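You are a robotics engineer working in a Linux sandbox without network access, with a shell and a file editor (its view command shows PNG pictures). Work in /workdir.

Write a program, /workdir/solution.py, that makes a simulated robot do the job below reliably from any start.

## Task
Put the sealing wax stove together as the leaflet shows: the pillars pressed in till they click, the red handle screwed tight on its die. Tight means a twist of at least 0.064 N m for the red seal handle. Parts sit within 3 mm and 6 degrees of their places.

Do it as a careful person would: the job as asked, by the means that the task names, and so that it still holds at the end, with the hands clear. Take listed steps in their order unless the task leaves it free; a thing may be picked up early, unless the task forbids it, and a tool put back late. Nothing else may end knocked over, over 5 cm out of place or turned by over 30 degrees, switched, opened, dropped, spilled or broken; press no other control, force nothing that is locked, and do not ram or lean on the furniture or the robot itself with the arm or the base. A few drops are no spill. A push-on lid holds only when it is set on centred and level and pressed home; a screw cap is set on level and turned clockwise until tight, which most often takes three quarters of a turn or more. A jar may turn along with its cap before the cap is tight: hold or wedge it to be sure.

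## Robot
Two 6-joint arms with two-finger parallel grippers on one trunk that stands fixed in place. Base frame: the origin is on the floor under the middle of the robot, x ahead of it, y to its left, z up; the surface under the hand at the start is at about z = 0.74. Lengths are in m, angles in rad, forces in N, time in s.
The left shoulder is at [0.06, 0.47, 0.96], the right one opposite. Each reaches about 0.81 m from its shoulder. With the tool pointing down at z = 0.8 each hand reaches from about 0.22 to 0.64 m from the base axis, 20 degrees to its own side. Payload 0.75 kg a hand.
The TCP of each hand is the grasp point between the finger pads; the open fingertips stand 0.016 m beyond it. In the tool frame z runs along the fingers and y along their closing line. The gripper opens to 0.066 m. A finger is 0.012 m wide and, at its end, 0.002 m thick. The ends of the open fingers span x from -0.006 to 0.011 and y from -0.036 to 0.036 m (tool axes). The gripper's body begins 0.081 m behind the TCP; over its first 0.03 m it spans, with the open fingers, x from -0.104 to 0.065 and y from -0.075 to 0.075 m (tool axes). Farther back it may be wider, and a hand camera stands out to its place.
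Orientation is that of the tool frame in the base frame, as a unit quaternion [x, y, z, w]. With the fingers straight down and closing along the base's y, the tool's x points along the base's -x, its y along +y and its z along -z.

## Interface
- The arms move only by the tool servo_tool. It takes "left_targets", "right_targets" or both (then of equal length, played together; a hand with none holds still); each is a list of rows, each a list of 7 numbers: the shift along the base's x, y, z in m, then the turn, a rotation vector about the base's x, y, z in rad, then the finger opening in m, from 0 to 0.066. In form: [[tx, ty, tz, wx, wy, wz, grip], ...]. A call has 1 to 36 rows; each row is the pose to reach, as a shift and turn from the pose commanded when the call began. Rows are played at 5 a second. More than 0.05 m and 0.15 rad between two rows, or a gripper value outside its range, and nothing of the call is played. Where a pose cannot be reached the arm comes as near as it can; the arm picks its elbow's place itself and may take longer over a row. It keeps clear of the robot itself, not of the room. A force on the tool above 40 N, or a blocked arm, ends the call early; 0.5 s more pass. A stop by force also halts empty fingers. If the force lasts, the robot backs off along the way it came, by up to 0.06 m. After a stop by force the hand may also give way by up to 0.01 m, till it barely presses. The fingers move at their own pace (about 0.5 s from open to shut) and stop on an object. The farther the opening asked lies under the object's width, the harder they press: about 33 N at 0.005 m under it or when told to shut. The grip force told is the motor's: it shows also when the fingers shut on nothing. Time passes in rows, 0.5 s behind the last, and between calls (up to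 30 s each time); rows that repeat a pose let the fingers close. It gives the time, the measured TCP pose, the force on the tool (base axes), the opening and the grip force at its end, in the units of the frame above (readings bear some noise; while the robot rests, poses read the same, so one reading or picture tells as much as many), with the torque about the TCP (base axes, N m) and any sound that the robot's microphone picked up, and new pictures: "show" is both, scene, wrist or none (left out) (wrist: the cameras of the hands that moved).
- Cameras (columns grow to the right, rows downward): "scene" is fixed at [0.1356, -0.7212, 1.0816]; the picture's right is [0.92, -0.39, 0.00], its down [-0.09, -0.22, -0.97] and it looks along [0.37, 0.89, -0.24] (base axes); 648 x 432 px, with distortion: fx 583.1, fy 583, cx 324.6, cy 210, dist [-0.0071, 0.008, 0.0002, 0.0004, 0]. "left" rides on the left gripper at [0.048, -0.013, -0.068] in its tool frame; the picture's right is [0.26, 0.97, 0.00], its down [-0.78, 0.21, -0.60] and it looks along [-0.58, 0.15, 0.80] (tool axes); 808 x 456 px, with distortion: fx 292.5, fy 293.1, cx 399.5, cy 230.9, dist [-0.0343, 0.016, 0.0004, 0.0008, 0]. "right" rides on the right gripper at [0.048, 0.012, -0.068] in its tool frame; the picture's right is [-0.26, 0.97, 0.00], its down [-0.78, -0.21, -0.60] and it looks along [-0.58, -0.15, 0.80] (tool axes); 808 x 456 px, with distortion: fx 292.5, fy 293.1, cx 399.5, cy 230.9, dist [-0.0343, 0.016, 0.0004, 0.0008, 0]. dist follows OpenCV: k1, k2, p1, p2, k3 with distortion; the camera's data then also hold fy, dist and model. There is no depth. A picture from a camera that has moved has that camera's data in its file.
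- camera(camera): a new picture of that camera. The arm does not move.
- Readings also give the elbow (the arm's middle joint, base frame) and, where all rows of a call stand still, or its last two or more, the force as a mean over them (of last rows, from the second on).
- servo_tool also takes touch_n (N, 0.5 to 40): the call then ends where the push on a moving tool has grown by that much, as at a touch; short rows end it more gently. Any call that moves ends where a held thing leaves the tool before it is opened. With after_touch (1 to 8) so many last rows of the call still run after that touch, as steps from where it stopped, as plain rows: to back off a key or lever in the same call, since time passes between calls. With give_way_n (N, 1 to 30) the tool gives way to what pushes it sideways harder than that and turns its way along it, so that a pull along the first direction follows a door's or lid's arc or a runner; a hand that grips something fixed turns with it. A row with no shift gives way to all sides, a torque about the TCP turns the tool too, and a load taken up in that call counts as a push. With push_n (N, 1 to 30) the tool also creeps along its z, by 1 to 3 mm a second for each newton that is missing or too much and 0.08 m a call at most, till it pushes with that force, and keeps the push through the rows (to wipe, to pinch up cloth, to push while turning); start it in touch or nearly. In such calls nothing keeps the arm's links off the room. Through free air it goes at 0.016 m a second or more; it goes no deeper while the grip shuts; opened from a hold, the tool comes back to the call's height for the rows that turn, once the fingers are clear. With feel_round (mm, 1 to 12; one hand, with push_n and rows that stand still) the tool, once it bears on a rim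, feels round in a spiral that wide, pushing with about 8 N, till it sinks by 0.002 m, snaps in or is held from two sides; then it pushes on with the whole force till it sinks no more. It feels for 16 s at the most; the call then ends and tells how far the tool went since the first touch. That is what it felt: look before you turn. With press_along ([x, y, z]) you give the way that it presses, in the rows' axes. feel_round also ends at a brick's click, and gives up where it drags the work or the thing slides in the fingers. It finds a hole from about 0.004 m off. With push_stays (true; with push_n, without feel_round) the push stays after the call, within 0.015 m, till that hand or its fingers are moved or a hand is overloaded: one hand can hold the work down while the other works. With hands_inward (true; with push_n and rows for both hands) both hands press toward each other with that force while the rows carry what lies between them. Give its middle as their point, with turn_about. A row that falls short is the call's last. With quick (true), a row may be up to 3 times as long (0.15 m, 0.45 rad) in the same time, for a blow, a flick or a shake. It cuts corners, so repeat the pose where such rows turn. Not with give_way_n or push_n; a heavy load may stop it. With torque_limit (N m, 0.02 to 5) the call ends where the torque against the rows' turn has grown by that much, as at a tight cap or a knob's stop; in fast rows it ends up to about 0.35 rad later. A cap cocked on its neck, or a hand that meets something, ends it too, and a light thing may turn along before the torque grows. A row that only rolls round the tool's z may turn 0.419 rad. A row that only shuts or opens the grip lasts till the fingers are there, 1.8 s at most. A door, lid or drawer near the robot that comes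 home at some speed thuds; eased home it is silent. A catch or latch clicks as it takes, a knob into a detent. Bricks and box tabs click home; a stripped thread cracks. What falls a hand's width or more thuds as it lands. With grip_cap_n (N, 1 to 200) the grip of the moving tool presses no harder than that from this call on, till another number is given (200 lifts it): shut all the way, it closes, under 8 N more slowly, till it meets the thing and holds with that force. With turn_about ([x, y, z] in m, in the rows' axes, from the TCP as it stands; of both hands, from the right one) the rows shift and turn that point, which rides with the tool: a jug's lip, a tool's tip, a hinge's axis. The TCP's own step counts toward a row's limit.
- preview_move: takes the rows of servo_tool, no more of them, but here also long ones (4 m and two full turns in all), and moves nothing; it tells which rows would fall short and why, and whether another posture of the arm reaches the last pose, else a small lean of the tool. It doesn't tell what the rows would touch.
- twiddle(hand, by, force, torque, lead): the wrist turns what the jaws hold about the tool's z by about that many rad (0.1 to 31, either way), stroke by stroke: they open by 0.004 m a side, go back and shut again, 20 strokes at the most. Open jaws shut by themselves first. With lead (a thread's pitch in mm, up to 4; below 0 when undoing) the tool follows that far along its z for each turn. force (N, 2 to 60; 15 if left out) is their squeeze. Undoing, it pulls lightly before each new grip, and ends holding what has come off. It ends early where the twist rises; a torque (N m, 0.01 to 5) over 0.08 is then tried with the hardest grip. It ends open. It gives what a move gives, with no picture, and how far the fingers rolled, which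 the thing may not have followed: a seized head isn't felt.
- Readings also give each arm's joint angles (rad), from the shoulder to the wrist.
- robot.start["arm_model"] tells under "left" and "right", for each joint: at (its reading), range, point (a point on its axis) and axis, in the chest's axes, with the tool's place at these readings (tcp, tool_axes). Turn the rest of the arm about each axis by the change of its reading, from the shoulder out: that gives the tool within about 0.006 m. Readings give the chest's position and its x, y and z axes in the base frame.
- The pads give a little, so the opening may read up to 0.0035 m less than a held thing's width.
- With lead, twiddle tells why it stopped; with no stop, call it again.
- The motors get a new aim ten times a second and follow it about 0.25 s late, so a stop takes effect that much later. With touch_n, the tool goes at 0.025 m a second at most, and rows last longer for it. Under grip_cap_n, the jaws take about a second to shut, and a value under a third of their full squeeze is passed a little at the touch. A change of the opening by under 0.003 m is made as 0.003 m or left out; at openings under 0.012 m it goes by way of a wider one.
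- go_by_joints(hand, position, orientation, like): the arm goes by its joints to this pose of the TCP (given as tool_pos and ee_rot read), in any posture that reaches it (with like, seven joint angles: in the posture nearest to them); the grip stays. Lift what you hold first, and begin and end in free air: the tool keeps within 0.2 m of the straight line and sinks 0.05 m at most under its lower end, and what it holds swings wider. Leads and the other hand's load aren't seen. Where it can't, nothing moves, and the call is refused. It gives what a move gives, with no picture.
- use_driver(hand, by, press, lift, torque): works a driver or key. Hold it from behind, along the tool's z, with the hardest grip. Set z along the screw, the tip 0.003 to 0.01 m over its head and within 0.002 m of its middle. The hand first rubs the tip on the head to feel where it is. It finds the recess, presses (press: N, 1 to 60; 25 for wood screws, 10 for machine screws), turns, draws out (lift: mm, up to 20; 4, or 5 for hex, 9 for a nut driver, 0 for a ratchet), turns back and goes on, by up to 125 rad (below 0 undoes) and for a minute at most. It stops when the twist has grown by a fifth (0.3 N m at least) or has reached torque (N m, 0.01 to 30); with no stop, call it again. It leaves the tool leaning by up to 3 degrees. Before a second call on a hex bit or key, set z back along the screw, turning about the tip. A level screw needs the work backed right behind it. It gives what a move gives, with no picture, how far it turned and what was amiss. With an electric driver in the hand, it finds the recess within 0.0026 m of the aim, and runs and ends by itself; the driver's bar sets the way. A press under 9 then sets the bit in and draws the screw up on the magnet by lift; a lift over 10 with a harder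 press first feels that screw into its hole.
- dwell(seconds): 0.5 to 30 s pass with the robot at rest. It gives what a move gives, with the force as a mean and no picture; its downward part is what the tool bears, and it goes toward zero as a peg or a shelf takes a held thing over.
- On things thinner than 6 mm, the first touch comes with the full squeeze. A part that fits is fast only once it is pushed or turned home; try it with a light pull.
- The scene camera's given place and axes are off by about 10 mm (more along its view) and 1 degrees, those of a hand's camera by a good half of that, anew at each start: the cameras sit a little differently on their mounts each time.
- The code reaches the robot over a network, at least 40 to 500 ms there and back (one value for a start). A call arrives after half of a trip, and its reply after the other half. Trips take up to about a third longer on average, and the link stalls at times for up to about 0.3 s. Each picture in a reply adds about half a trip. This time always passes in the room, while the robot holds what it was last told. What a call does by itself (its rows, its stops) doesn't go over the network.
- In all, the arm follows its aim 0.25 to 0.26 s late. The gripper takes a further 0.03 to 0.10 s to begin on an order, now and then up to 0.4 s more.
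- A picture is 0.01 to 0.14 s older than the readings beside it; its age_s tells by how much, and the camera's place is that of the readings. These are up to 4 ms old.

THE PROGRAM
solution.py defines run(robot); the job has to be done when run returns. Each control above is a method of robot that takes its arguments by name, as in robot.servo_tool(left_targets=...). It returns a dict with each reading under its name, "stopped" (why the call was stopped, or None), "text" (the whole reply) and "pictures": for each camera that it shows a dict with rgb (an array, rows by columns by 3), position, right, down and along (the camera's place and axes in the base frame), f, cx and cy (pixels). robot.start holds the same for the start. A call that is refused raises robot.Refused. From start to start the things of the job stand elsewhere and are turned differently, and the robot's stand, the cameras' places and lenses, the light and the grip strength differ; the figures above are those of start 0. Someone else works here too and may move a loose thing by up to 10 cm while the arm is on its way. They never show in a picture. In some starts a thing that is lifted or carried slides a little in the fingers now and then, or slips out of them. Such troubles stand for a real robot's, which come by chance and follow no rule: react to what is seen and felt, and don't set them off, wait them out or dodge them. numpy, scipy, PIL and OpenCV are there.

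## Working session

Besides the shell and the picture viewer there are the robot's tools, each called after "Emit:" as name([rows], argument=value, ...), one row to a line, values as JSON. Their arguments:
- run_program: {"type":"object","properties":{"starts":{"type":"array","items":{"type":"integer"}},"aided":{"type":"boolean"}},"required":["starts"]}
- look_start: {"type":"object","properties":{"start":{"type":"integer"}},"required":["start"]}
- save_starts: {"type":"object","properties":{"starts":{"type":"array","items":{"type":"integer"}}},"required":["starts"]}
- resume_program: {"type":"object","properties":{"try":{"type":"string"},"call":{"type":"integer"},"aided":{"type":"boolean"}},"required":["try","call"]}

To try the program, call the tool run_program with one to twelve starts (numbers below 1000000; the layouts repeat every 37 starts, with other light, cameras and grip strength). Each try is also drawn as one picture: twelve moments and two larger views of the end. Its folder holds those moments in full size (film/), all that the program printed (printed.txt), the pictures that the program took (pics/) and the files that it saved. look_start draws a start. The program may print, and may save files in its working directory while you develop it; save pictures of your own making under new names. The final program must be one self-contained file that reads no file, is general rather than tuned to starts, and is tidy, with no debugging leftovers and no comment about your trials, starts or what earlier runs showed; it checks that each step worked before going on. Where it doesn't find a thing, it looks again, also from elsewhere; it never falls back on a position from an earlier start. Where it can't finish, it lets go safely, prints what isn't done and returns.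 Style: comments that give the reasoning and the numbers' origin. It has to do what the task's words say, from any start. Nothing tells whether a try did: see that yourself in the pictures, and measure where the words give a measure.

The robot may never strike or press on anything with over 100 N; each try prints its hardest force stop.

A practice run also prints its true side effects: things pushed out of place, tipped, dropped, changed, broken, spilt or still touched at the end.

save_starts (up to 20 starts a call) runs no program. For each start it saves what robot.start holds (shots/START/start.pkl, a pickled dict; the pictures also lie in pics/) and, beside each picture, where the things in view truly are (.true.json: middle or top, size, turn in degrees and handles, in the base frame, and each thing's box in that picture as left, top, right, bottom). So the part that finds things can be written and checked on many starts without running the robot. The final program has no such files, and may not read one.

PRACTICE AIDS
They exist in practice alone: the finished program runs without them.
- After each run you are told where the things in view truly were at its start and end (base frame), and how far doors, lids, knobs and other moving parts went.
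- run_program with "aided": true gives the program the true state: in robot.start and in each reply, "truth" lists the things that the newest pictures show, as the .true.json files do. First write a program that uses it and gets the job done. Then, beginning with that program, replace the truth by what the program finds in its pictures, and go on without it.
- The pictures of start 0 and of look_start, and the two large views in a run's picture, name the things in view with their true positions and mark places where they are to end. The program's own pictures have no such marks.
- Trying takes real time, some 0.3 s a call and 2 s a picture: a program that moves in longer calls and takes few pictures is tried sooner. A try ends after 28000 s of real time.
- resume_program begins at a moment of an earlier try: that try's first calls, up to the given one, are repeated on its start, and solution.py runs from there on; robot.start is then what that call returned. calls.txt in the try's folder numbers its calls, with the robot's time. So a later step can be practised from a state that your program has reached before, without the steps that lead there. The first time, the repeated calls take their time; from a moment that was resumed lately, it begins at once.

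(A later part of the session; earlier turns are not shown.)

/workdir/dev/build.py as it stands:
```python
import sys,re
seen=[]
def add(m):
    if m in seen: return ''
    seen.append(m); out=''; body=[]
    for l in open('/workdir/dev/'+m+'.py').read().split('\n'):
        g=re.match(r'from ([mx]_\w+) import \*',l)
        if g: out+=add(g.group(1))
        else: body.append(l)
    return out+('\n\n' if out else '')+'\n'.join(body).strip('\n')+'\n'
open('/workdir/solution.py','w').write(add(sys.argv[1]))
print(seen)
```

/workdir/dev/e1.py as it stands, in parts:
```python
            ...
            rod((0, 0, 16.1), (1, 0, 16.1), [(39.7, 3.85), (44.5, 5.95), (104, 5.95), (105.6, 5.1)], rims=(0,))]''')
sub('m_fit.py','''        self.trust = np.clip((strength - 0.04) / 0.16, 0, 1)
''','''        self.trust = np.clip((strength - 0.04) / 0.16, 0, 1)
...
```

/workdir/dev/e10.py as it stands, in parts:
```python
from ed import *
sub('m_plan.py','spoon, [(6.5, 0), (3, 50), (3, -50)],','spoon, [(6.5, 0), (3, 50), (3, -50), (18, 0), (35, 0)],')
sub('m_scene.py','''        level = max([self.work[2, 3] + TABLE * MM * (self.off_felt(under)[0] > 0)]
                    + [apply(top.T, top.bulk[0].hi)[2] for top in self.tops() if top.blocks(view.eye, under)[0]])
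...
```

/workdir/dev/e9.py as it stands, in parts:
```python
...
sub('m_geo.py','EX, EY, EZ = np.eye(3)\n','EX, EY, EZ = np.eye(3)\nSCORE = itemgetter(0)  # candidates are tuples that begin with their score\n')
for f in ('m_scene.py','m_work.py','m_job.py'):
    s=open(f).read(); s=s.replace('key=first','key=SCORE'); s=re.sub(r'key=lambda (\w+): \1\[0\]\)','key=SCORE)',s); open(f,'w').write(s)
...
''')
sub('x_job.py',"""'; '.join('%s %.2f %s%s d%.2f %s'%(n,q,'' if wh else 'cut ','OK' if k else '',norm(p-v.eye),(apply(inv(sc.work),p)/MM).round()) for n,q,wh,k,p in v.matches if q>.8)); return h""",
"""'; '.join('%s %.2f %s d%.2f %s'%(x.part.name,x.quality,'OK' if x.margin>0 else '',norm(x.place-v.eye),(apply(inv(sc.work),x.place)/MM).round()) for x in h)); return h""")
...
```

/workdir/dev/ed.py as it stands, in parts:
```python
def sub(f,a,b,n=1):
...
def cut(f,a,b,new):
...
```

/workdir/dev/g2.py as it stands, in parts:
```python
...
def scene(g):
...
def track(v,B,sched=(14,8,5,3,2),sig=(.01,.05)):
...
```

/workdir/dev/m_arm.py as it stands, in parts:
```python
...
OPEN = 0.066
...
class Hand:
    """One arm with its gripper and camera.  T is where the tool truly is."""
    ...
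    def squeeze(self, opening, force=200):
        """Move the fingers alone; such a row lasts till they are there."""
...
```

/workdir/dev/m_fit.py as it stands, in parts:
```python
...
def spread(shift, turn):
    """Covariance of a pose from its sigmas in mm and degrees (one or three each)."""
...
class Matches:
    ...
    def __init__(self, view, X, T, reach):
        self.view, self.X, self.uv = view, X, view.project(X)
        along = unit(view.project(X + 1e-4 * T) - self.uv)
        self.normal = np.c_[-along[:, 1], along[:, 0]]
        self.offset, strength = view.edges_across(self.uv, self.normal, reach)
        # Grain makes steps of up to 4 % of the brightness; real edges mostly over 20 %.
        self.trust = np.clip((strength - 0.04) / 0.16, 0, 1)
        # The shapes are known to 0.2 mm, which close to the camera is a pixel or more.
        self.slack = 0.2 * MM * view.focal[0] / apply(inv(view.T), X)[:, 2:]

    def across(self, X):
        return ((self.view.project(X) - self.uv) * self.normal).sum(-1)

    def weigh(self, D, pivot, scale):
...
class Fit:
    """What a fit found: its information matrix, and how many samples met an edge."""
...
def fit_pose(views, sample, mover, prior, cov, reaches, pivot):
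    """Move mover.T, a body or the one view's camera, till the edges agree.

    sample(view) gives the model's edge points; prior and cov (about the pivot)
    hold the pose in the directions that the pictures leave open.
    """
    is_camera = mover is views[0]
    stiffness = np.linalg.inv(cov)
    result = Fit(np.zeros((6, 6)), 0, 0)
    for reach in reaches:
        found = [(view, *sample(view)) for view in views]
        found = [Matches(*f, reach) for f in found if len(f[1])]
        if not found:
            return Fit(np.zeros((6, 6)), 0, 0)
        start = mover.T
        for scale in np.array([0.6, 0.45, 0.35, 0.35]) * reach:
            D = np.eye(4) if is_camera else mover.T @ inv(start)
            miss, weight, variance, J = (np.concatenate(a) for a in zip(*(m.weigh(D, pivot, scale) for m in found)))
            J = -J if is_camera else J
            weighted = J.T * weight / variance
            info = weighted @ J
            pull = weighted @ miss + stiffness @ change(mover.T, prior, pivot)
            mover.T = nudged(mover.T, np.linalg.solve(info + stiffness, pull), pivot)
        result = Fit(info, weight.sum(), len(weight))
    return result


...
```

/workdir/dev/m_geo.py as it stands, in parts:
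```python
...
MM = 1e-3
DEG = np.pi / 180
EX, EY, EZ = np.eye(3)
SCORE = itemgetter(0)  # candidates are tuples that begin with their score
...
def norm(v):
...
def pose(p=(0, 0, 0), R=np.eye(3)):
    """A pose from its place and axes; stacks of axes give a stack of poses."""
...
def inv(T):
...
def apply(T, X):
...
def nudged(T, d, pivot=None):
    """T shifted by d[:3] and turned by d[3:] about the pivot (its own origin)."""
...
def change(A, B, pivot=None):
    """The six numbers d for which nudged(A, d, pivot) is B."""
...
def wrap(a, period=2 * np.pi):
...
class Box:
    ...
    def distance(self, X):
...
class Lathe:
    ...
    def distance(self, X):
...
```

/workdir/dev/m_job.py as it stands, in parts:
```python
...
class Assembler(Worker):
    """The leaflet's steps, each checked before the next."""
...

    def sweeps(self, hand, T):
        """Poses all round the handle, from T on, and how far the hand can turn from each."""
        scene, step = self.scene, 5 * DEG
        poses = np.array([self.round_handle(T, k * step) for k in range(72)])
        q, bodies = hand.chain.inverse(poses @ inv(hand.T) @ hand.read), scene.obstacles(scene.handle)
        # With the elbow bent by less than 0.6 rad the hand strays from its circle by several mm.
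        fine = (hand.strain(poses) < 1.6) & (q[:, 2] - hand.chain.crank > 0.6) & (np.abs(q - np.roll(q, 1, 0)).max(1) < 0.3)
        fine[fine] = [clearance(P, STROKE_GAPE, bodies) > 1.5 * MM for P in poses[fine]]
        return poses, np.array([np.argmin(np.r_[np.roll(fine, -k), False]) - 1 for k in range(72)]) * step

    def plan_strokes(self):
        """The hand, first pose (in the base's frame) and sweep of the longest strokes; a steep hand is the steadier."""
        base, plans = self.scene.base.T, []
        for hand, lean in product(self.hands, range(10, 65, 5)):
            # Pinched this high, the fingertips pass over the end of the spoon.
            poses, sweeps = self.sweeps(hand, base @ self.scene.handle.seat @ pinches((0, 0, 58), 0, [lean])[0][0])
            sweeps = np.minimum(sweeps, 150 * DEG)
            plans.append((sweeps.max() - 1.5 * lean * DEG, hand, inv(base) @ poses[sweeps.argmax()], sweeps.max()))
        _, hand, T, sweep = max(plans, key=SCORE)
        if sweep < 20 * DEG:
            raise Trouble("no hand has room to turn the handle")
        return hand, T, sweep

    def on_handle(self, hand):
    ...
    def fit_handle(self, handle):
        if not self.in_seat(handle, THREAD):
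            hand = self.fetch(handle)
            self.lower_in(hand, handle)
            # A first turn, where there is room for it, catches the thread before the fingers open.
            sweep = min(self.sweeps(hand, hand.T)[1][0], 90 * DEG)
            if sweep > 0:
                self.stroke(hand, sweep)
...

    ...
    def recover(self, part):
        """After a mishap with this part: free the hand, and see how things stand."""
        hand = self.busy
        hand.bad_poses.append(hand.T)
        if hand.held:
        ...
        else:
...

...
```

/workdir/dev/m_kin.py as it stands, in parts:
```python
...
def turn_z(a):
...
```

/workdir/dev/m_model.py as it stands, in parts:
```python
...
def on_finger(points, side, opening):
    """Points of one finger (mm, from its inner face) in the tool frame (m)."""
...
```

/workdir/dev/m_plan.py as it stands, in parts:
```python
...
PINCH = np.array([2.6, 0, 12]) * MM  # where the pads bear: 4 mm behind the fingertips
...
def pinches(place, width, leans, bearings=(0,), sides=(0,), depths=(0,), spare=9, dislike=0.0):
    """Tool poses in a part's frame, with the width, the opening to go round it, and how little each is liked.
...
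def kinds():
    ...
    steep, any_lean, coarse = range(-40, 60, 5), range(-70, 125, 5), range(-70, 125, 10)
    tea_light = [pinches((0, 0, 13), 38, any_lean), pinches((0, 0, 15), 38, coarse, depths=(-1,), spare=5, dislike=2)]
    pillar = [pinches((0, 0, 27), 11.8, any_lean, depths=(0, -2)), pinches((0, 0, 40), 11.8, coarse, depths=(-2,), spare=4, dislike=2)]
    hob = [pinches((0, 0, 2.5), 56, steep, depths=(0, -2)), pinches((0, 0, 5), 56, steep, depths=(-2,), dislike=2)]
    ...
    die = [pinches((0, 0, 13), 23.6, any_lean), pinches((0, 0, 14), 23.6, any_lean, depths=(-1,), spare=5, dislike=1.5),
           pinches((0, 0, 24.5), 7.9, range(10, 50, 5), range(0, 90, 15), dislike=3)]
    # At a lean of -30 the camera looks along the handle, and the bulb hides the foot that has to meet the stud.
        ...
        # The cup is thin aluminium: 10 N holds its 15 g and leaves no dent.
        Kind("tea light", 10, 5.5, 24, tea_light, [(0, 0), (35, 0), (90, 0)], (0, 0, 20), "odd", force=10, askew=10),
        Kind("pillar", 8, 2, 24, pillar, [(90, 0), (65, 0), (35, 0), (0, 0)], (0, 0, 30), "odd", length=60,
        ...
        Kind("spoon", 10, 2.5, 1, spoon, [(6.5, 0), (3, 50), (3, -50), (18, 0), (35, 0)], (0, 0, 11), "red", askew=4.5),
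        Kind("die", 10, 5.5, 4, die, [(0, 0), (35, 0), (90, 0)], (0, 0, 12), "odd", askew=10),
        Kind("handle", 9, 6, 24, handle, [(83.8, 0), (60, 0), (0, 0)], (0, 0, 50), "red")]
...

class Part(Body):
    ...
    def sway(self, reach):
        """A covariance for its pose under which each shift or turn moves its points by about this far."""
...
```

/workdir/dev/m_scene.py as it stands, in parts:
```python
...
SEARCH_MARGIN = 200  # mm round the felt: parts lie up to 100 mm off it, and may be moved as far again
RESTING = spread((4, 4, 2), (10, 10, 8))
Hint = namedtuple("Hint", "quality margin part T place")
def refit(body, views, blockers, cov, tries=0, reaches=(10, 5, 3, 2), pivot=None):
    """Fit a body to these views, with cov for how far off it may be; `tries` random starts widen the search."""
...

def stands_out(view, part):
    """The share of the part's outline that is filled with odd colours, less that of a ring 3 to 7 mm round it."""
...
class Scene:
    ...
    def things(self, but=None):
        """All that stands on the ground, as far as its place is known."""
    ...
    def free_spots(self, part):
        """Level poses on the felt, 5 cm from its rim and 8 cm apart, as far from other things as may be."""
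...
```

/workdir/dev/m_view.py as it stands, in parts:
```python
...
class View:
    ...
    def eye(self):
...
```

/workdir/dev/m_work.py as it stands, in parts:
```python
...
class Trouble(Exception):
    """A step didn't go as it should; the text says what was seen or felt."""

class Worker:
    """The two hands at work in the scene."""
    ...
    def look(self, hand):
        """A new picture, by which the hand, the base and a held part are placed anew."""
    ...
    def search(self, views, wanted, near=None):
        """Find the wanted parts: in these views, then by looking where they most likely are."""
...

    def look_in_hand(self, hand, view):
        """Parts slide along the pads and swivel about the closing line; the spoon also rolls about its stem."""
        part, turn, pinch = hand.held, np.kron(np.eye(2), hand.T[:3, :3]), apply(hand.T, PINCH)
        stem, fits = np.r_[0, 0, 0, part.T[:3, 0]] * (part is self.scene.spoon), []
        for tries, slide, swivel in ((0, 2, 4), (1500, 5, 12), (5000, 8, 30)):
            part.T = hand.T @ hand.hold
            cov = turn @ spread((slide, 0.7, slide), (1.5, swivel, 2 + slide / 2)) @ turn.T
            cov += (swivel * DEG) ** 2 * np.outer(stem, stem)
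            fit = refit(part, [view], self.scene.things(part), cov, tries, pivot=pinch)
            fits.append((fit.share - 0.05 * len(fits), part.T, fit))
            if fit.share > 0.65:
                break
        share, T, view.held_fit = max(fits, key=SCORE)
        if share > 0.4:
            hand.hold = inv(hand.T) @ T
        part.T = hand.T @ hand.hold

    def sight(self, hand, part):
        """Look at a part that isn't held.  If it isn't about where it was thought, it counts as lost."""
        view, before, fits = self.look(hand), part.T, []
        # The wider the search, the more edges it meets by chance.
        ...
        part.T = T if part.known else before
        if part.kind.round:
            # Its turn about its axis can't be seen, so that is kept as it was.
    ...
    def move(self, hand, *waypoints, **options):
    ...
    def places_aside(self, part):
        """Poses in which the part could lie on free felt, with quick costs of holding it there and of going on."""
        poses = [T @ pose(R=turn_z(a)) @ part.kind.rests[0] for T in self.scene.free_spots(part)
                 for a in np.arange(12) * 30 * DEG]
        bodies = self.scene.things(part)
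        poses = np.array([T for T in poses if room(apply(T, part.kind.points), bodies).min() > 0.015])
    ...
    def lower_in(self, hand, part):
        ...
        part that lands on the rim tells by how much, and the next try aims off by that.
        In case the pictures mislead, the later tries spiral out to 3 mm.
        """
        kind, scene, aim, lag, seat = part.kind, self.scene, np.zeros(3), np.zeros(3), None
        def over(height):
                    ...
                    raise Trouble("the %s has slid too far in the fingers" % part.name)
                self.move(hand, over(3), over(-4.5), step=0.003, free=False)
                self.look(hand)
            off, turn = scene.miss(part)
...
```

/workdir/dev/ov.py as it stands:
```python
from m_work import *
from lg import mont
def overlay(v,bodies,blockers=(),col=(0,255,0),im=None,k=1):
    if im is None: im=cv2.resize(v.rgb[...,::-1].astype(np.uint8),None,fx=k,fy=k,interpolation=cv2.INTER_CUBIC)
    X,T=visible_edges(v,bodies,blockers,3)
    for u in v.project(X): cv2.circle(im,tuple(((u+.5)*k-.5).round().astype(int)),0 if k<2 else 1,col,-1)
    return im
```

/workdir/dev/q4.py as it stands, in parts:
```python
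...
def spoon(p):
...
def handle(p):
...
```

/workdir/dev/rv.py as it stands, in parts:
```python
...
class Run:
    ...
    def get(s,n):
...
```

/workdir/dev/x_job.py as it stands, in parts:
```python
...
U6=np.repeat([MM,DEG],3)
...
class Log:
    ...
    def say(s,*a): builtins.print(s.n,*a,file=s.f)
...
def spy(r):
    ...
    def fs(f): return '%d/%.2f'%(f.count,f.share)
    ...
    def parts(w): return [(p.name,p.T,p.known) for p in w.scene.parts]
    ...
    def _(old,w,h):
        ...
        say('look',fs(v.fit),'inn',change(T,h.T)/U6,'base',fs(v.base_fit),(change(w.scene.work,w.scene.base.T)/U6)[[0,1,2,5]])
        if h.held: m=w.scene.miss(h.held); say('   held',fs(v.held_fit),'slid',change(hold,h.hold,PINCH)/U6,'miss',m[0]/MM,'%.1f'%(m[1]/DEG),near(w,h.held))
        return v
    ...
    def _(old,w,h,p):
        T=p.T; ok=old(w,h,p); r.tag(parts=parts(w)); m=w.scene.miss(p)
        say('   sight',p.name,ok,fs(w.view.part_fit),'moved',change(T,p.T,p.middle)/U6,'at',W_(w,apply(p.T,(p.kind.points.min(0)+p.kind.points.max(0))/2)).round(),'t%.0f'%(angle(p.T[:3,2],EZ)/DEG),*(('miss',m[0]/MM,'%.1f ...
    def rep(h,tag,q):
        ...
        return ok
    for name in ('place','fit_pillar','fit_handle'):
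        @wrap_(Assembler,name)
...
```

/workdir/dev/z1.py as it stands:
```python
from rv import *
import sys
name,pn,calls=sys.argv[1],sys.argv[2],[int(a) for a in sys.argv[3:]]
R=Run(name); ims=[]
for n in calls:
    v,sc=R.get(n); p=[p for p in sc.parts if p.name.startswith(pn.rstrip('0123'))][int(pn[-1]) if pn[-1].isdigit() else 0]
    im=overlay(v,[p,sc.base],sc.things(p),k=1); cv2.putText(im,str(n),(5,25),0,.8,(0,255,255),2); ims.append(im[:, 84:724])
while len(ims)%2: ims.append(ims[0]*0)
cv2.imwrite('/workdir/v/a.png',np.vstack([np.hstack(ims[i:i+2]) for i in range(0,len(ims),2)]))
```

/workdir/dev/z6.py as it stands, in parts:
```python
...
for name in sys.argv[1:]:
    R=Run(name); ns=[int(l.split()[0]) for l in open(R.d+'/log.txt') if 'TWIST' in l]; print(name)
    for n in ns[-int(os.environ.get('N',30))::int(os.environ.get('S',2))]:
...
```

```bash
cd /workdir/dev; cat > z7.py <<'EOF'
from rv import *
import sys
for d in sorted(sum((glob.glob('/workdir/runs/'+a) for a in sys.argv[1:]),[])):
    R=Run(os.path.basename(d)); rows=[]
    for k,r in enumerate(R.rec):
        t=r[3]; tr={x['name']:x for x in r[2].get('truth') or []}
        if 'parts' in t and 'square brass seal die' in tr and 'walnut stove base' in tr:
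            T=inv(t['base'])@t['parts'][7][1]; m=apply(T,(0,0,.0135))/MM-(-25,-70,21.5)
            if norm(m[:2])<6 and 7.5<m[2]<11.5:
                a,b=tr['square brass seal die'],tr['walnut stove base']; Rb=turn_z((b['yaw']+90)*DEG)
                mt=Rb.T@(np.array(a['centre'])-b['centre'])/MM-(-25,-70,0)
                rows.append([*m[:2],wrap(np.arctan2(T[1,0],T[0,0])/DEG,90),*mt[:2],wrap(a['yaw']-b['yaw'],90)])
    if rows: A=np.array(rows); print(d[-11:],len(A),'est',A[:,:3].mean(0),'true',A[:,3:].mean(0),'err',(A[:,:3]-A[:,3:]).mean(0))
EOF
python z7.py '01[789]_*' '022_*'; python z1.py 022_start20 die 235 245
```

```text
/018_start0 3 est [0.5 0.2 0.1] true [-0.  -0.3  1. ] err [ 0.5  0.5 -0.9]
/018_start1 1 est [2.4 1.4 0.9] true [1.8 2.4 0. ] err [ 0.6 -1.   0.9]
018_start11 1 est [-0.2  0.8  0.7] true [-0.  0.  1.] err [-0.2  0.8 -0.3]
019_start12 1 est [ 0.8 -0.8 -0.7] true [-1.  0.  0.] err [ 1.8 -0.8 -0.7]
019_start15 1 est [-2.1  0.7  0.2] true [-2.2  0.5  1. ] err [ 0.1  0.2 -0.8]
019_start19 1 est [ 0.   0.3 -0.9] true [-0.  0. -1.] err [0.  0.3 0.1]
019_start24 1 est [ 0.7 -0.5  0. ] true [-0.  0.  0.] err [ 0.7 -0.5  0. ]
/019_start7 1 est [ 1.1  0.4 -0.1] true [1. 0. 0.] err [ 0.1  0.4 -0.1]
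/019_start9 2 est [-2.8  0.3  0.1] true [-3.   0.   0.5] err [ 0.2  0.3 -0.4]
022_start14 2 est [ 0.7  0.2 -0.1] true [ 1.  0. -1.] err [-0.3  0.2  0.9]
022_start20 17 est [0.2 0.4 0.1] true [-1.   0.4  1.6] err [ 1.2 -0.  -1.5]
022_start28 2 est [0.3 0.5 0.1] true [1.  0.5 0.5] err [-0.7 -0.  -0.4]
022_start34 1 est [ 1.8 -2.2 -0.7] true [ 1.7 -3.6  0. ] err [ 0.1  1.4 -0.7]
```

View /workdir/v/a.png

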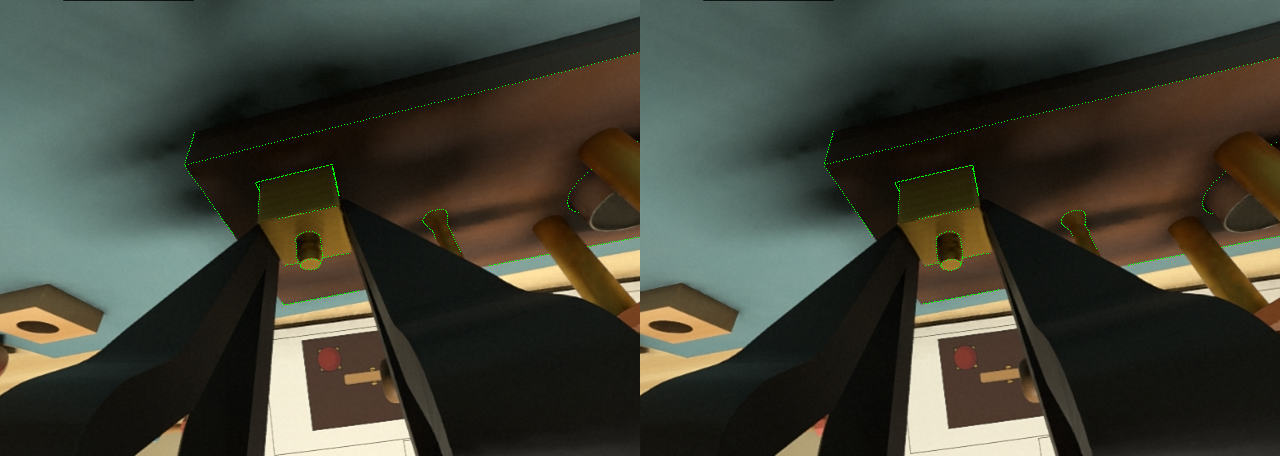

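```bash
cd /workdir/dev; mkdir -p /workdir/bak1 && cp m_*.py /workdir/bak1/; cat > e11.py <<'EOF'
from ed import *
# one picture edge counts once
sub('m_fit.py','''        self.slack = 0.2 * MM * view.focal[0] / apply(inv(view.T), X)[:, 2:]
''','''        self.slack = 0.2 * MM * view.focal[0] / apply(inv(view.T), X)[:, 2:]
        # Seen edge-on, many model edges fall on one line; samples within the same 2 px count as one.
        _, cell, crowd = np.unique(self.uv // 2 @ (1, 4096), return_inverse=True, return_counts=True)
        self.worth = 1 / crowd[cell]
''')
sub('m_fit.py','''        result = Fit(info, weight.sum(), len(weight))''','''        worth = np.concatenate([m.worth for m in found])
        result = Fit(info, weight @ worth, worth.sum())''')
sub('m_scene.py','''def stands_out(view, part):''','''def track(part, view, blockers, stages, pivot=None, possible=lambda: True):
    """Refit a part in ever wider searches till one is good; tells the share of its edges that was met.

    A stage is (tries, cov, chance): the wider the search, the larger the share that it meets by chance.
    """
    before, fits = part.T, []
    for tries, cov, chance in stages:
        part.T = before
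        fit = refit(part, [view], blockers, cov, tries, pivot=pivot)
        share = max(fit.share - chance, 0) * (fit.count > 25) * possible()
        fits.append((fit.hits * share, share, part.T))
        if share > 0.65:
            break
    _, share, T = max(fits, key=SCORE)
    part.T = T if share > FOUND else before
    return share


def stands_out(view, part):''')
sub('m_scene.py','RESTING = spread','FOUND = 0.4  # a part shows 50 to 85 % of its edges where it is; a fit to something else meets about 30\nRESTING = spread')
cut('m_work.py','    def look_in_hand(self, hand, view):','        if part.kind.round:','''    def look_in_hand(self, hand, view):
        """Parts slide along the pads and swivel about the closing line; the spoon also rolls about its stem."""
        part, turn, pinch = hand.held, np.kron(np.eye(2), hand.T[:3, :3]), apply(hand.T, PINCH)
        stem = np.r_[0, 0, 0, part.T[:3, 0]] * (part is self.scene.spoon)
        stages = [(tries, turn @ spread((slide, 0.7, slide), (1.5, swivel, 2 + slide / 2)) @ turn.T
                   + (swivel * DEG) ** 2 * np.outer(stem, stem), chance)
                  for tries, slide, swivel, chance in ((0, 2, 4, 0), (1500, 5, 12, 0.05), (5000, 8, 30, 0.1))]
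        pads = [apply(hand.T, on_finger([(2.6, 0, z) for z in (14, 8, 2, -4)], side, hand.opening)) for side in (-1, 1)]
        part.T = hand.T @ hand.hold
        view.held_share = track(part, view, self.scene.things(part), stages, pinch,
                                lambda: all(part.distance(pad).min() < 7 * MM for pad in pads))
        hand.hold = inv(hand.T) @ part.T

    def sight(self, hand, part):
        """Look at a part that isn't held.  If it isn't about where it was thought, it counts as lost."""
        view, before = self.look(hand), part.T
        stages = (0, spread(3, 5), 0), (1500, spread((8, 8, 3), (10, 10, 15)), 0.05), (10000, part.sway(7 * MM), 0.2)
        view.part_share = track(part, view, self.scene.things(part), stages)
        part.known = view.part_share > FOUND
''')
sub('x_job.py',"fs(v.held_fit)","'%.2f'%v.held_share"); sub('x_job.py',"fs(w.view.part_fit)","'%.2f'%w.view.part_share")
# recover with the hand that holds
sub('m_job.py','''        hand = self.busy
        hand.bad_poses''','''        hand = next((hand for hand in self.hands if hand.held), self.busy)
        hand.bad_poses''')
# lying intermediate, pinches along the axis
sub('m_plan.py','tea_light, [(0, 0), (35, 0), (90, 0)],','tea_light, [(0, 0), (90, 0), (35, 0)],')
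sub('m_plan.py','die, [(0, 0), (35, 0), (90, 0)],','die, [(0, 0), (90, 0), (35, 0)],')
sub('m_plan.py','''coarse, depths=(-1,), spare=5, dislike=2)]
    pillar''','''coarse, depths=(-1,), spare=5, dislike=2),
                 pinches((0, 0, 10), 20, [0], sides=(-90, 90), depths=(-7,), dislike=3)]
    pillar''')
sub('m_plan.py','''range(0, 90, 15), dislike=3)]''','''range(0, 90, 15), dislike=3),
           pinches((0, 0, 13.5), 27, range(-45, 45, 10), sides=(-90, 90), dislike=3)]''')
sub('m_work.py','''        poses = [T @ pose(R=turn_z(a)) @ part.kind.rests[0] for T in self.scene.free_spots(part)
                 for a in np.arange(12) * 30 * DEG]
''','''        # What has fallen on its side may have to be laid so once more before it can be stood up.
        fallen = part.name in ("die", "tea light") and part.T[2, 2] < 0.7
        poses = [T @ pose(R=turn_z(a)) @ rest for T in self.scene.free_spots(part)
                 for a in np.arange(12) * 30 * DEG for rest in part.kind.rests[:1 + fallen]]
''')
# room for the strokes
sub('m_job.py','''    def sweeps(self, hand, T):
        """Poses all round the handle, from T on, and how far the hand can turn from each."""''','''    def sweeps(self, hand, T, spare):
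        """Poses all round the handle, from T on, and how far the hand can turn from each with this room to spare."""''')
sub('m_job.py','bodies) > 1.5 * MM for P in','bodies) > spare for P in')
cut('m_job.py','''        """The hand, first pose (in''','        _, hand, T, sweep = max','''        """The hand, first pose (in the base's frame) and sweep of the strokes: long, steep and with room to spare."""
        base, plans = self.scene.base.T, []
        for hand, lean, (spare, bonus) in product(self.hands, range(10, 65, 5), ((5 * MM, 30), (1.5 * MM, 0))):
            # Pinched this high, the fingertips pass over the end of the spoon.
            T = base @ self.scene.handle.seat @ pinches((0, 0, 58), 0, [lean])[0][0]
            poses, sweeps = self.sweeps(hand, T, spare)
            sweeps = np.minimum(sweeps, 150 * DEG)
            if sweeps.max() >= 20 * DEG:
                plans.append((sweeps.max() / DEG - 1.5 * lean + bonus, hand, inv(base) @ poses[sweeps.argmax()], sweeps.max()))
        if not plans:
            raise Trouble("no hand has room to turn the handle")
''')
sub('m_job.py','''        _, hand, T, sweep = max(plans, key=SCORE)
        if sweep < 20 * DEG:
            raise Trouble("no hand has room to turn the handle")
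        return hand, T, sweep
''','''        return max(plans, key=SCORE)[1:]
''')
sub('m_job.py','self.sweeps(hand, hand.T)[1][0]','self.sweeps(hand, hand.T, 1.5 * MM)[1][0]')
# rub
sub('m_work.py','''                self.move(hand, over(3), over(-4.5), step=0.003, free=False)
''','''                rub = rubbing(over(-4.5), part.middle) if part is scene.die and k >= 0 else []
                self.move(hand, over(3), over(-4.5), *rub, step=0.003, free=False)
''')
sub('m_work.py','''class Worker:''','''def rubbing(T, pivot):
    """Tool poses that rub a part round on a rim, out to 2 mm and back, twisting it by 2 degrees to and fro."""
    return [nudged(T, np.r_[2 * MM * np.sin(a / 6) * turn_z(a) @ EX, 2 * DEG * np.sin(1.4 * a) * EZ], pivot)
            for a in np.linspace(0, 6 * np.pi, 26)[1:]]


class Worker:''')
sub('m_work.py','''        In case the pictures mislead, the later tries spiral out to 3 mm.
''','''        In case the pictures mislead, the later tries spiral out to 3 mm.  The square
        die has no chamfer and hides its pocket, so from the second try on it is rubbed in.
''')
EOF
python e11.py; cat > f5.py <<'EOF'
from rv import *
import sys,time,re
# shares of held parts with the new counting against the logged ones
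rng=np.random.default_rng(0); out={}
class H: pass
for d in sorted(glob.glob('/workdir/runs/022_*')):
    name=os.path.basename(d); R=Run(name)
    L=[(int(l.split()[0]),l) for l in open(d+'/log.txt') if ' held ' in l and '!!' not in l]
    for n,l in [L[i] for i in rng.choice(len(L),8,replace=False)]+[x for x in L if name=='022_start25' and x[0]==172]:
        v,sc=R.get(n); t=R.rec[n][3]; pinch=apply(t['tool'],PINCH); p=min(sc.parts,key=lambda p:p.distance(pinch[None])[0])
        h=H(); h.T=t['tool']; h.opening=t['opening']; h.held=p; h.hold=inv(h.T)@p.T
        if n==172 and name=='022_start25': p=h.held=sc.hob; t0=R.rec[170][3]; h.hold=inv(t0['tool'])@t0['parts'][5][1]
        old=h.hold; w=H(); w.scene=sc; Worker.look_in_hand(w,h,v)
        out.setdefault(p.name,[]).append('%s>%.2f%s'%(re.search(r'/([\d.]+)',l).group(1),v.held_share,'' if norm(change(old,h.hold,PINCH)/U6*(1,1,1,.5,.5,.0))<2 else str(change(old,h.hold,PINCH)/U6)))
for k,v in out.items(): print(k,' '.join(v[-14:]))
EOF
python f5.py; python f3.py | head -10 | cut -c1-110
```

```text
spoon 0.70>0.68 0.69>0.68 0.67>0.67 0.74>0.72 0.62>0.61 0.72>0.72 0.70>0.71 0.78>0.84 0.71>0.69
tea light 0.89>0.89 0.76>0.76 0.66>0.65 0.84>0.84 0.77>0.77 0.83>0.82 0.88>0.90 0.77>0.78 0.63>0.63 0.82>0.81 0.75>0.75 0.80>0.80 0.82>0.81 0.84>0.84
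pillar 0.73>0.73 0.69>0.71 0.86>0.86 0.72>0.71 0.86>0.86 0.90>0.91 0.75>0.77 0.85>0.85 0.82>0.83 0.83>0.85 0.84>0.84 0.88>0.88 0.83>0.83 0.83>0.83
hob 0.69>0.68 0.66>0.68 0.75>0.75 0.72>0.72 0.73>0.71 0.69>0.69 0.77>0.00 0.71>0.61 0.67>0.67 0.74>0.74 0.81>0.81 0.72>0.71 0.69>0.69 0.78>0.78
handle 0.66>0.69 0.76>0.77 0.66>0.68 0.68>0.69 0.73>0.73 0.62>0.62 0.81>0.83 0.75>0.76 0.73>0.74
die 0.80>0.80 0.73>0.72 0.72>0.72 0.69>0.67 0.68>0.69 0.69>0.70 0.66>0.66 0.73>0.73 0.76>0.78 0.69>0.69 0.78>0.79
019_start34 11 tea light 1.2s 1.37 [-67. 365.   9.] t22 d0.19; 0.62 [149. 275.   6.] t10 d0.35; 0.15 [-71. 434
019_start34 25 tea light 1.2s 1.22 [-69. 365.   9.] t22 d0.34; 1.17 [-70. 365.   9.] t22 d0.34; 0.84 [255. 197
019_start34 39 tea light 1.0s 1.51 [-69. 364.  10.] t24 d0.28; 0.92 [206.  -5.   8.] t16 d0.46; 0.17 [-106.  2
019_start27 28 tea light 3.2s 1.56 [-92. 135.  18.] t31 d0.24; 0.86 [250.  34.   6.] t8 d0.49; 0.82 [227. -15.
019_start27 30 tea light 3.0s 1.52 [-92. 135.  18.] t31 d0.16; 1.16 [190. 203.  11.] t29 d0.41; 0.95 [180. 188
019_start27 36 tea light 3.3s 1.57 [-92. 135.  18.] t31 d0.23; 0.82 [237.  27.  13.] t99 d0.47; 0.59 [180. -49
019_start27 40 tea light 3.6s 1.55 [-92. 135.  18.] t31 d0.17; 0.95 [259.  30.   5.] t5 d0.46; 0.56 [243. 166.
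019_start27 48 tea light 2.9s 1.49 [-92. 135.  18.] t31 d0.24; 0.87 [220. -31.  11.] t31 d0.48; 0.85 [237.  24
019_start27 56 tea light 3.4s 1.64 [-92. 135.  18.] t31 d0.20; 0.91 [259.  30.   4.] t3 d0.50; 0.59 [242. 166.
019_start27 74 tea light 4.0s 1.61 [-92. 135.  18.] t31 d0.18; 0.97 [260.  29.   4.] t4 d0.47; 0.65 [146. -20.
```

```bash
cd /workdir/dev; cat > res.sh <<'EOF'
#!/bin/bash
# build the harness so that it goes on from a checkpoint; stop after the named part
cat > x_res.py <<EOT
from x_job import *
RESUME='/workdir/runs/$1/ck_$2.pkl'
STOP='$3'
_old=Assembler.assemble
def _asm(w):
    names=[p.name for p in w.scene.parts]
    if STOP:
        class Done(Exception): pass
        last=w.scene.parts[len(names)-1-names[::-1].index(STOP)]
        for nm in ('place','fit_pillar','fit_handle'):
            def g(w,p,f=getattr(Assembler,nm)):
                if last.seated: raise Done
                f(w,p)
            setattr(Assembler,nm,g)
        with suppress(Done): _old(w)
    else: _old(w)
Assembler.assemble=_asm
EOT
python build.py x_res >/dev/null
EOF
chmod +x res.sh; ./res.sh 022_start16 239 die; ls /workdir/runs/022_start20/ck*
```

```text
/workdir/runs/022_start20/ck_011.pkl
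/workdir/runs/022_start20/ck_032.pkl
/workdir/runs/022_start20/ck_060.pkl
/workdir/runs/022_start20/ck_093.pkl
/workdir/runs/022_start20/ck_121.pkl
/workdir/runs/022_start20/ck_151.pkl
/workdir/runs/022_start20/ck_169.pkl
/workdir/runs/022_start20/ck_211.pkl
/workdir/runs/022_start20/ck_263.pkl
/workdir/runs/022_start20/ck_293.pkl
```

Emit:
resume_program(try="022_start16", call=239, aided=true)

```text
start 16: the program ran to its end; ended at 373 s after 40 calls; force stops 0; side effects: none; picture: runs/023_start16/film.png
truly, at the start (base frame, m): tea light middle [0.341, 0.276, 0.757], turned -111.0 degrees; copper hob plate middle [0.365, 0.14, 0.761], turned -90.0 degrees; wax melting spoon middle [0.306, -0.116, 0.751], turned 123.0 degrees; square brass seal die middle [0.602, -0.101, 0.76], turned -98.0 degrees; brass pillar middle [0.425, 0.24, 0.78], turned 90.0 degrees; brass pillar middle [0.425, 0.3, 0.78], turned 90.0 degrees; brass pillar middle [0.495, 0.24, 0.78], turned 90.0 degrees; brass pillar middle [0.495, 0.3, 0.78], turned 90.0 degrees; red seal handle middle [0.512, -0.299, 0.755], turned -140.0 degrees; wax project board middle [0.455, 0.05, 0.75], turned -90.0 degrees; walnut stove base middle [0.505, 0.03, 0.784], turned -90.0 degrees
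truly, at the end (base frame, m): tea light middle [0.51, 0.078, 0.765], turned -136.0 degrees; copper hob plate middle [0.51, 0.078, 0.812], turned -91.0 degrees; wax melting spoon middle [0.508, 0.033, 0.814], turned -91.0 degrees; square brass seal die middle [0.481, -0.042, 0.768], turned -92.0 degrees; brass pillar middle [0.532, 0.098, 0.787], turned 74.0 degrees; brass pillar middle [0.49, 0.099, 0.787], turned 59.0 degrees; brass pillar middle [0.531, 0.056, 0.787], turned 103.0 degrees; brass pillar middle [0.489, 0.057, 0.787], turned 58.0 degrees; red seal handle middle [0.511, -0.297, 0.754], turned 135.0 degrees; wax project board middle [0.455, 0.05, 0.75], turned -90.0 degrees; keepsake box middle [0.465, -0.685, 0.755], turned -90.0 degrees
['handle']
```

```bash
cd /workdir/dev; grep -E "PLAN|held|sight|TROUB|END" /workdir/runs/023_start16/log.txt | cut -c1-150; ./res.sh 022_start20 211 die
```

```text
241 PLAN die right 1.5 aside lean 120 side 0 spare 9
243    sight die True 0.82 moved [ 0.6 -0.5 -0.9 -1.1  0.8 -0.5] at [  95. -168.   11.] t88 true [  94. -167.   12.] t90 y-113.0
245    sight die True 0.84 moved [-0.2  0.7  1.   1.6 -0.3  1.6] at [  95. -167.   12.] t89 true [  94. -167.   12.] t90 y-113.0
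247    sight die True 0.83 moved [ 0.1 -0.3 -0.  -0.2  0.2 -0.2] at [  95. -167.   12.] t89 true [  94. -167.   12.] t90 y-113.0
250    held 0.88 slid [ 0.1 -0.4  0.1  0.8  0.2  0.4] miss [105.7 -88.3  39.7] 91.9 true [  92. -168.   50.] t90 y-113.0
252    held 0.88 slid [ 0.  -0.2 -0.   1.9  0.4  1.2] miss [ -45.2 -181.    24. ] 94.8 true [ -80. -263.   32.] t91 y151.0
256    sight die True 0.89 moved [ 0.7  0.7 -0.3  2.8 -0.9  1.5] at [ -79. -265.   12.] t93 true [ -79. -265.   12.] t90 y153.0
256 PLAN die right 3.3 direct lean 40 side 1 spare 9
259    sight die True 0.62 moved [ 0.5  1.5 -0.6 -2.2 -0.7  0. ] at [ -78. -263.   12.] t91 true [ -79. -265.   12.] t90 y153.0
261    sight die True 0.64 moved [-0.5 -0.4 -0.5  0.1  0.8  1. ] at [ -79. -264.   11.] t91 true [ -79. -265.   12.] t90 y153.0
263    sight die True 0.63 moved [-0.4 -0.7  0.3  0.1 -0.3 -0.3] at [ -79. -264.   12.] t91 true [ -79. -265.   12.] t90 y153.0
266    held 0.73 slid [-0.1 -0.3  0.8  0.3 -0.4  0. ] miss [ -44.  -181.3   42.5] 94.3 true [ -81. -265.   49.] t90 y153.0
269    held 0.73 slid [-1.1 -0.1  2.  -0.2  0.1 -0.2] miss [-3.2  0.3 27.9] 0.5 true [-27. -71.  52.] t1 y-91.0
271    held 0.60 slid [ 0.   0.1 -0.1 -0.4 -0.8 -0.1] miss [-0.6  2.4 13.8] 1.0 true [-24. -69.  37.] t1 y-91.0
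273    held 0.71 slid [-0.5 -0.3  1.1 -0.4  2.7 -0.3] miss [ 0.5 -0.5  3.5] 2.6 true [-24. -72.  28.] t2 y-92.0
276    sight die True 0.81 moved [ 0.5  1.  -3.6  0.5 -0.8 -0.2] at [-22. -71.  17.] t1 miss [ 1.1  0.1 -3.8] 0.9 true [-24. -72.  21.] t0 y-92.0
279 END real 155
```

Emit:
resume_program(try="022_start20", call=211, aided=true)

```text
start 20: the program ran to its end; ended at 345 s after 24 calls; force stops 0; side effects: none; picture: runs/024_start20/film.png
truly, at the start (base frame, m): tea light middle [0.372, 0.254, 0.757], turned 49.0 degrees; copper hob plate middle [0.365, 0.14, 0.761], turned -90.0 degrees; wax melting spoon middle [0.45, -0.153, 0.754], turned 81.0 degrees; square brass seal die middle [0.313, -0.081, 0.76], turned -158.0 degrees; brass pillar middle [0.425, 0.24, 0.78], turned 90.0 degrees; brass pillar middle [0.425, 0.3, 0.78], turned 90.0 degrees; brass pillar middle [0.495, 0.24, 0.78], turned 90.0 degrees; brass pillar middle [0.495, 0.3, 0.78], turned 90.0 degrees; red seal handle middle [0.569, -0.303, 0.755], turned -53.0 degrees; wax project board middle [0.455, 0.05, 0.75], turned -90.0 degrees; walnut stove base middle [0.505, 0.03, 0.784], turned -90.0 degrees; wax stove leaflet middle [0.755, 0.075, 0.873], turned -97.0 degrees
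truly, at the end (base frame, m): copper hob plate middle [0.504, 0.078, 0.812], turned -91.0 degrees; wax melting spoon middle [0.503, 0.033, 0.814], turned -91.0 degrees; square brass seal die middle [0.477, -0.041, 0.768], turned -179.0 degrees; brass pillar middle [0.525, 0.057, 0.787], turned 77.0 degrees; brass pillar middle [0.483, 0.057, 0.787], turned 59.0 degrees; red seal handle middle [0.571, -0.301, 0.755], turned 33.0 degrees; wax project board middle [0.455, 0.05, 0.75], turned -90.0 degrees
['handle']
```

```bash
cd /workdir/dev; grep -E "PLAN|held|TROUB|END" /workdir/runs/024_start20/log.txt | cut -c1-150
```

```text
211 PLAN die right 0.6 direct lean 15 side 2 spare 9
221    held 0.73 slid [ 0.1 -0.3 -0.1  0.2  0.6  0.9] miss [-166.7  -45.8   28.8] 21.1 true [-193. -115.   51.] t1 y-158.0
223    held 0.77 slid [ 0.2  0.2 -0.2 -0.8 -0.9 -1.4] miss [-0.6  1.  41.2] 1.6 true [-26. -69.  63.] t1 y-180.0
225    held 0.73 slid [-0.3 -0.3  0.1  1.2  0.5  1.1] miss [-1.6 -0.1 14.1] 1.7 true [-27. -70.  36.] t1 y179.0
227    held 0.67 slid [-0.9 -0.3  0.9  0.1 -0.1  0.5] miss [1.6 2.4 9.1] 0.7 true [-25. -67.  31.] t1 y-179.0
230    held 0.68 slid [ 0.3  0.  -0.3  0.4 -0.2  0.1] miss [ 1.1 -0.5  4.4] 1.6 true [-27. -72.  26.] t1 y-178.0
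235 END real 109
```

```bash
cd /workdir/dev; cat > x_drop.py <<'EOF'
from x_job import *
DROPS={'tea light':.8,'pillar':.3,'hob':.6,'spoon':.8,'die':.6,'handle':.6}
_swing=Hand.swing; _send=Hand.send; _D={}
def _sw(h,stops,**k):
    rng=_D.setdefault('rng',np.random.default_rng(int(abs(h.robot.start['right_tool_pos'][0])*1e4)+int(h.robot.start['pictures']['left']['f']*10)))
    p=h.held
    if p and id(p) not in _D:
        _D[id(p)]=1
        if rng.random()<DROPS[p.name]: _D['now']=rng.random()
    return _swing(h,stops,**k)
def _se(h,commands,*a,**k):
    f=_D.pop('now',None)
    if f is None: return _send(h,commands,*a,**k)
    n=min(max(3,int(2+f*(len(commands)-3))),20); r=h.robot; w=min(h.held_width+.012,OPEN); real=r.r
    class Open:
        Refused=real.Refused
        def servo_tool(s,**kw):
            for row in kw[h.name+'_targets'][-3:]: row[6]=w
            return real.servo_tool(**kw)
    r.r=Open()
    try: _send(h,commands[:n],*a,**k)
    finally: r.r=real
    h.squeeze(0,h.held.kind.force); r.say('DROP !!',h.held.name,'%.2f'%f,'z %.0f'%((h.T[2,3]-.747)/MM))
    return 'slipped'
Hand.swing=_sw; Hand.send=_se
EOF
python build.py x_drop
```

```text
['x_drop', 'x_job', 'm_job', 'm_work', 'm_scene', 'm_plan', 'm_find', 'm_arm', 'm_kin', 'm_fit', 'm_model', 'm_view', 'm_geo']
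```

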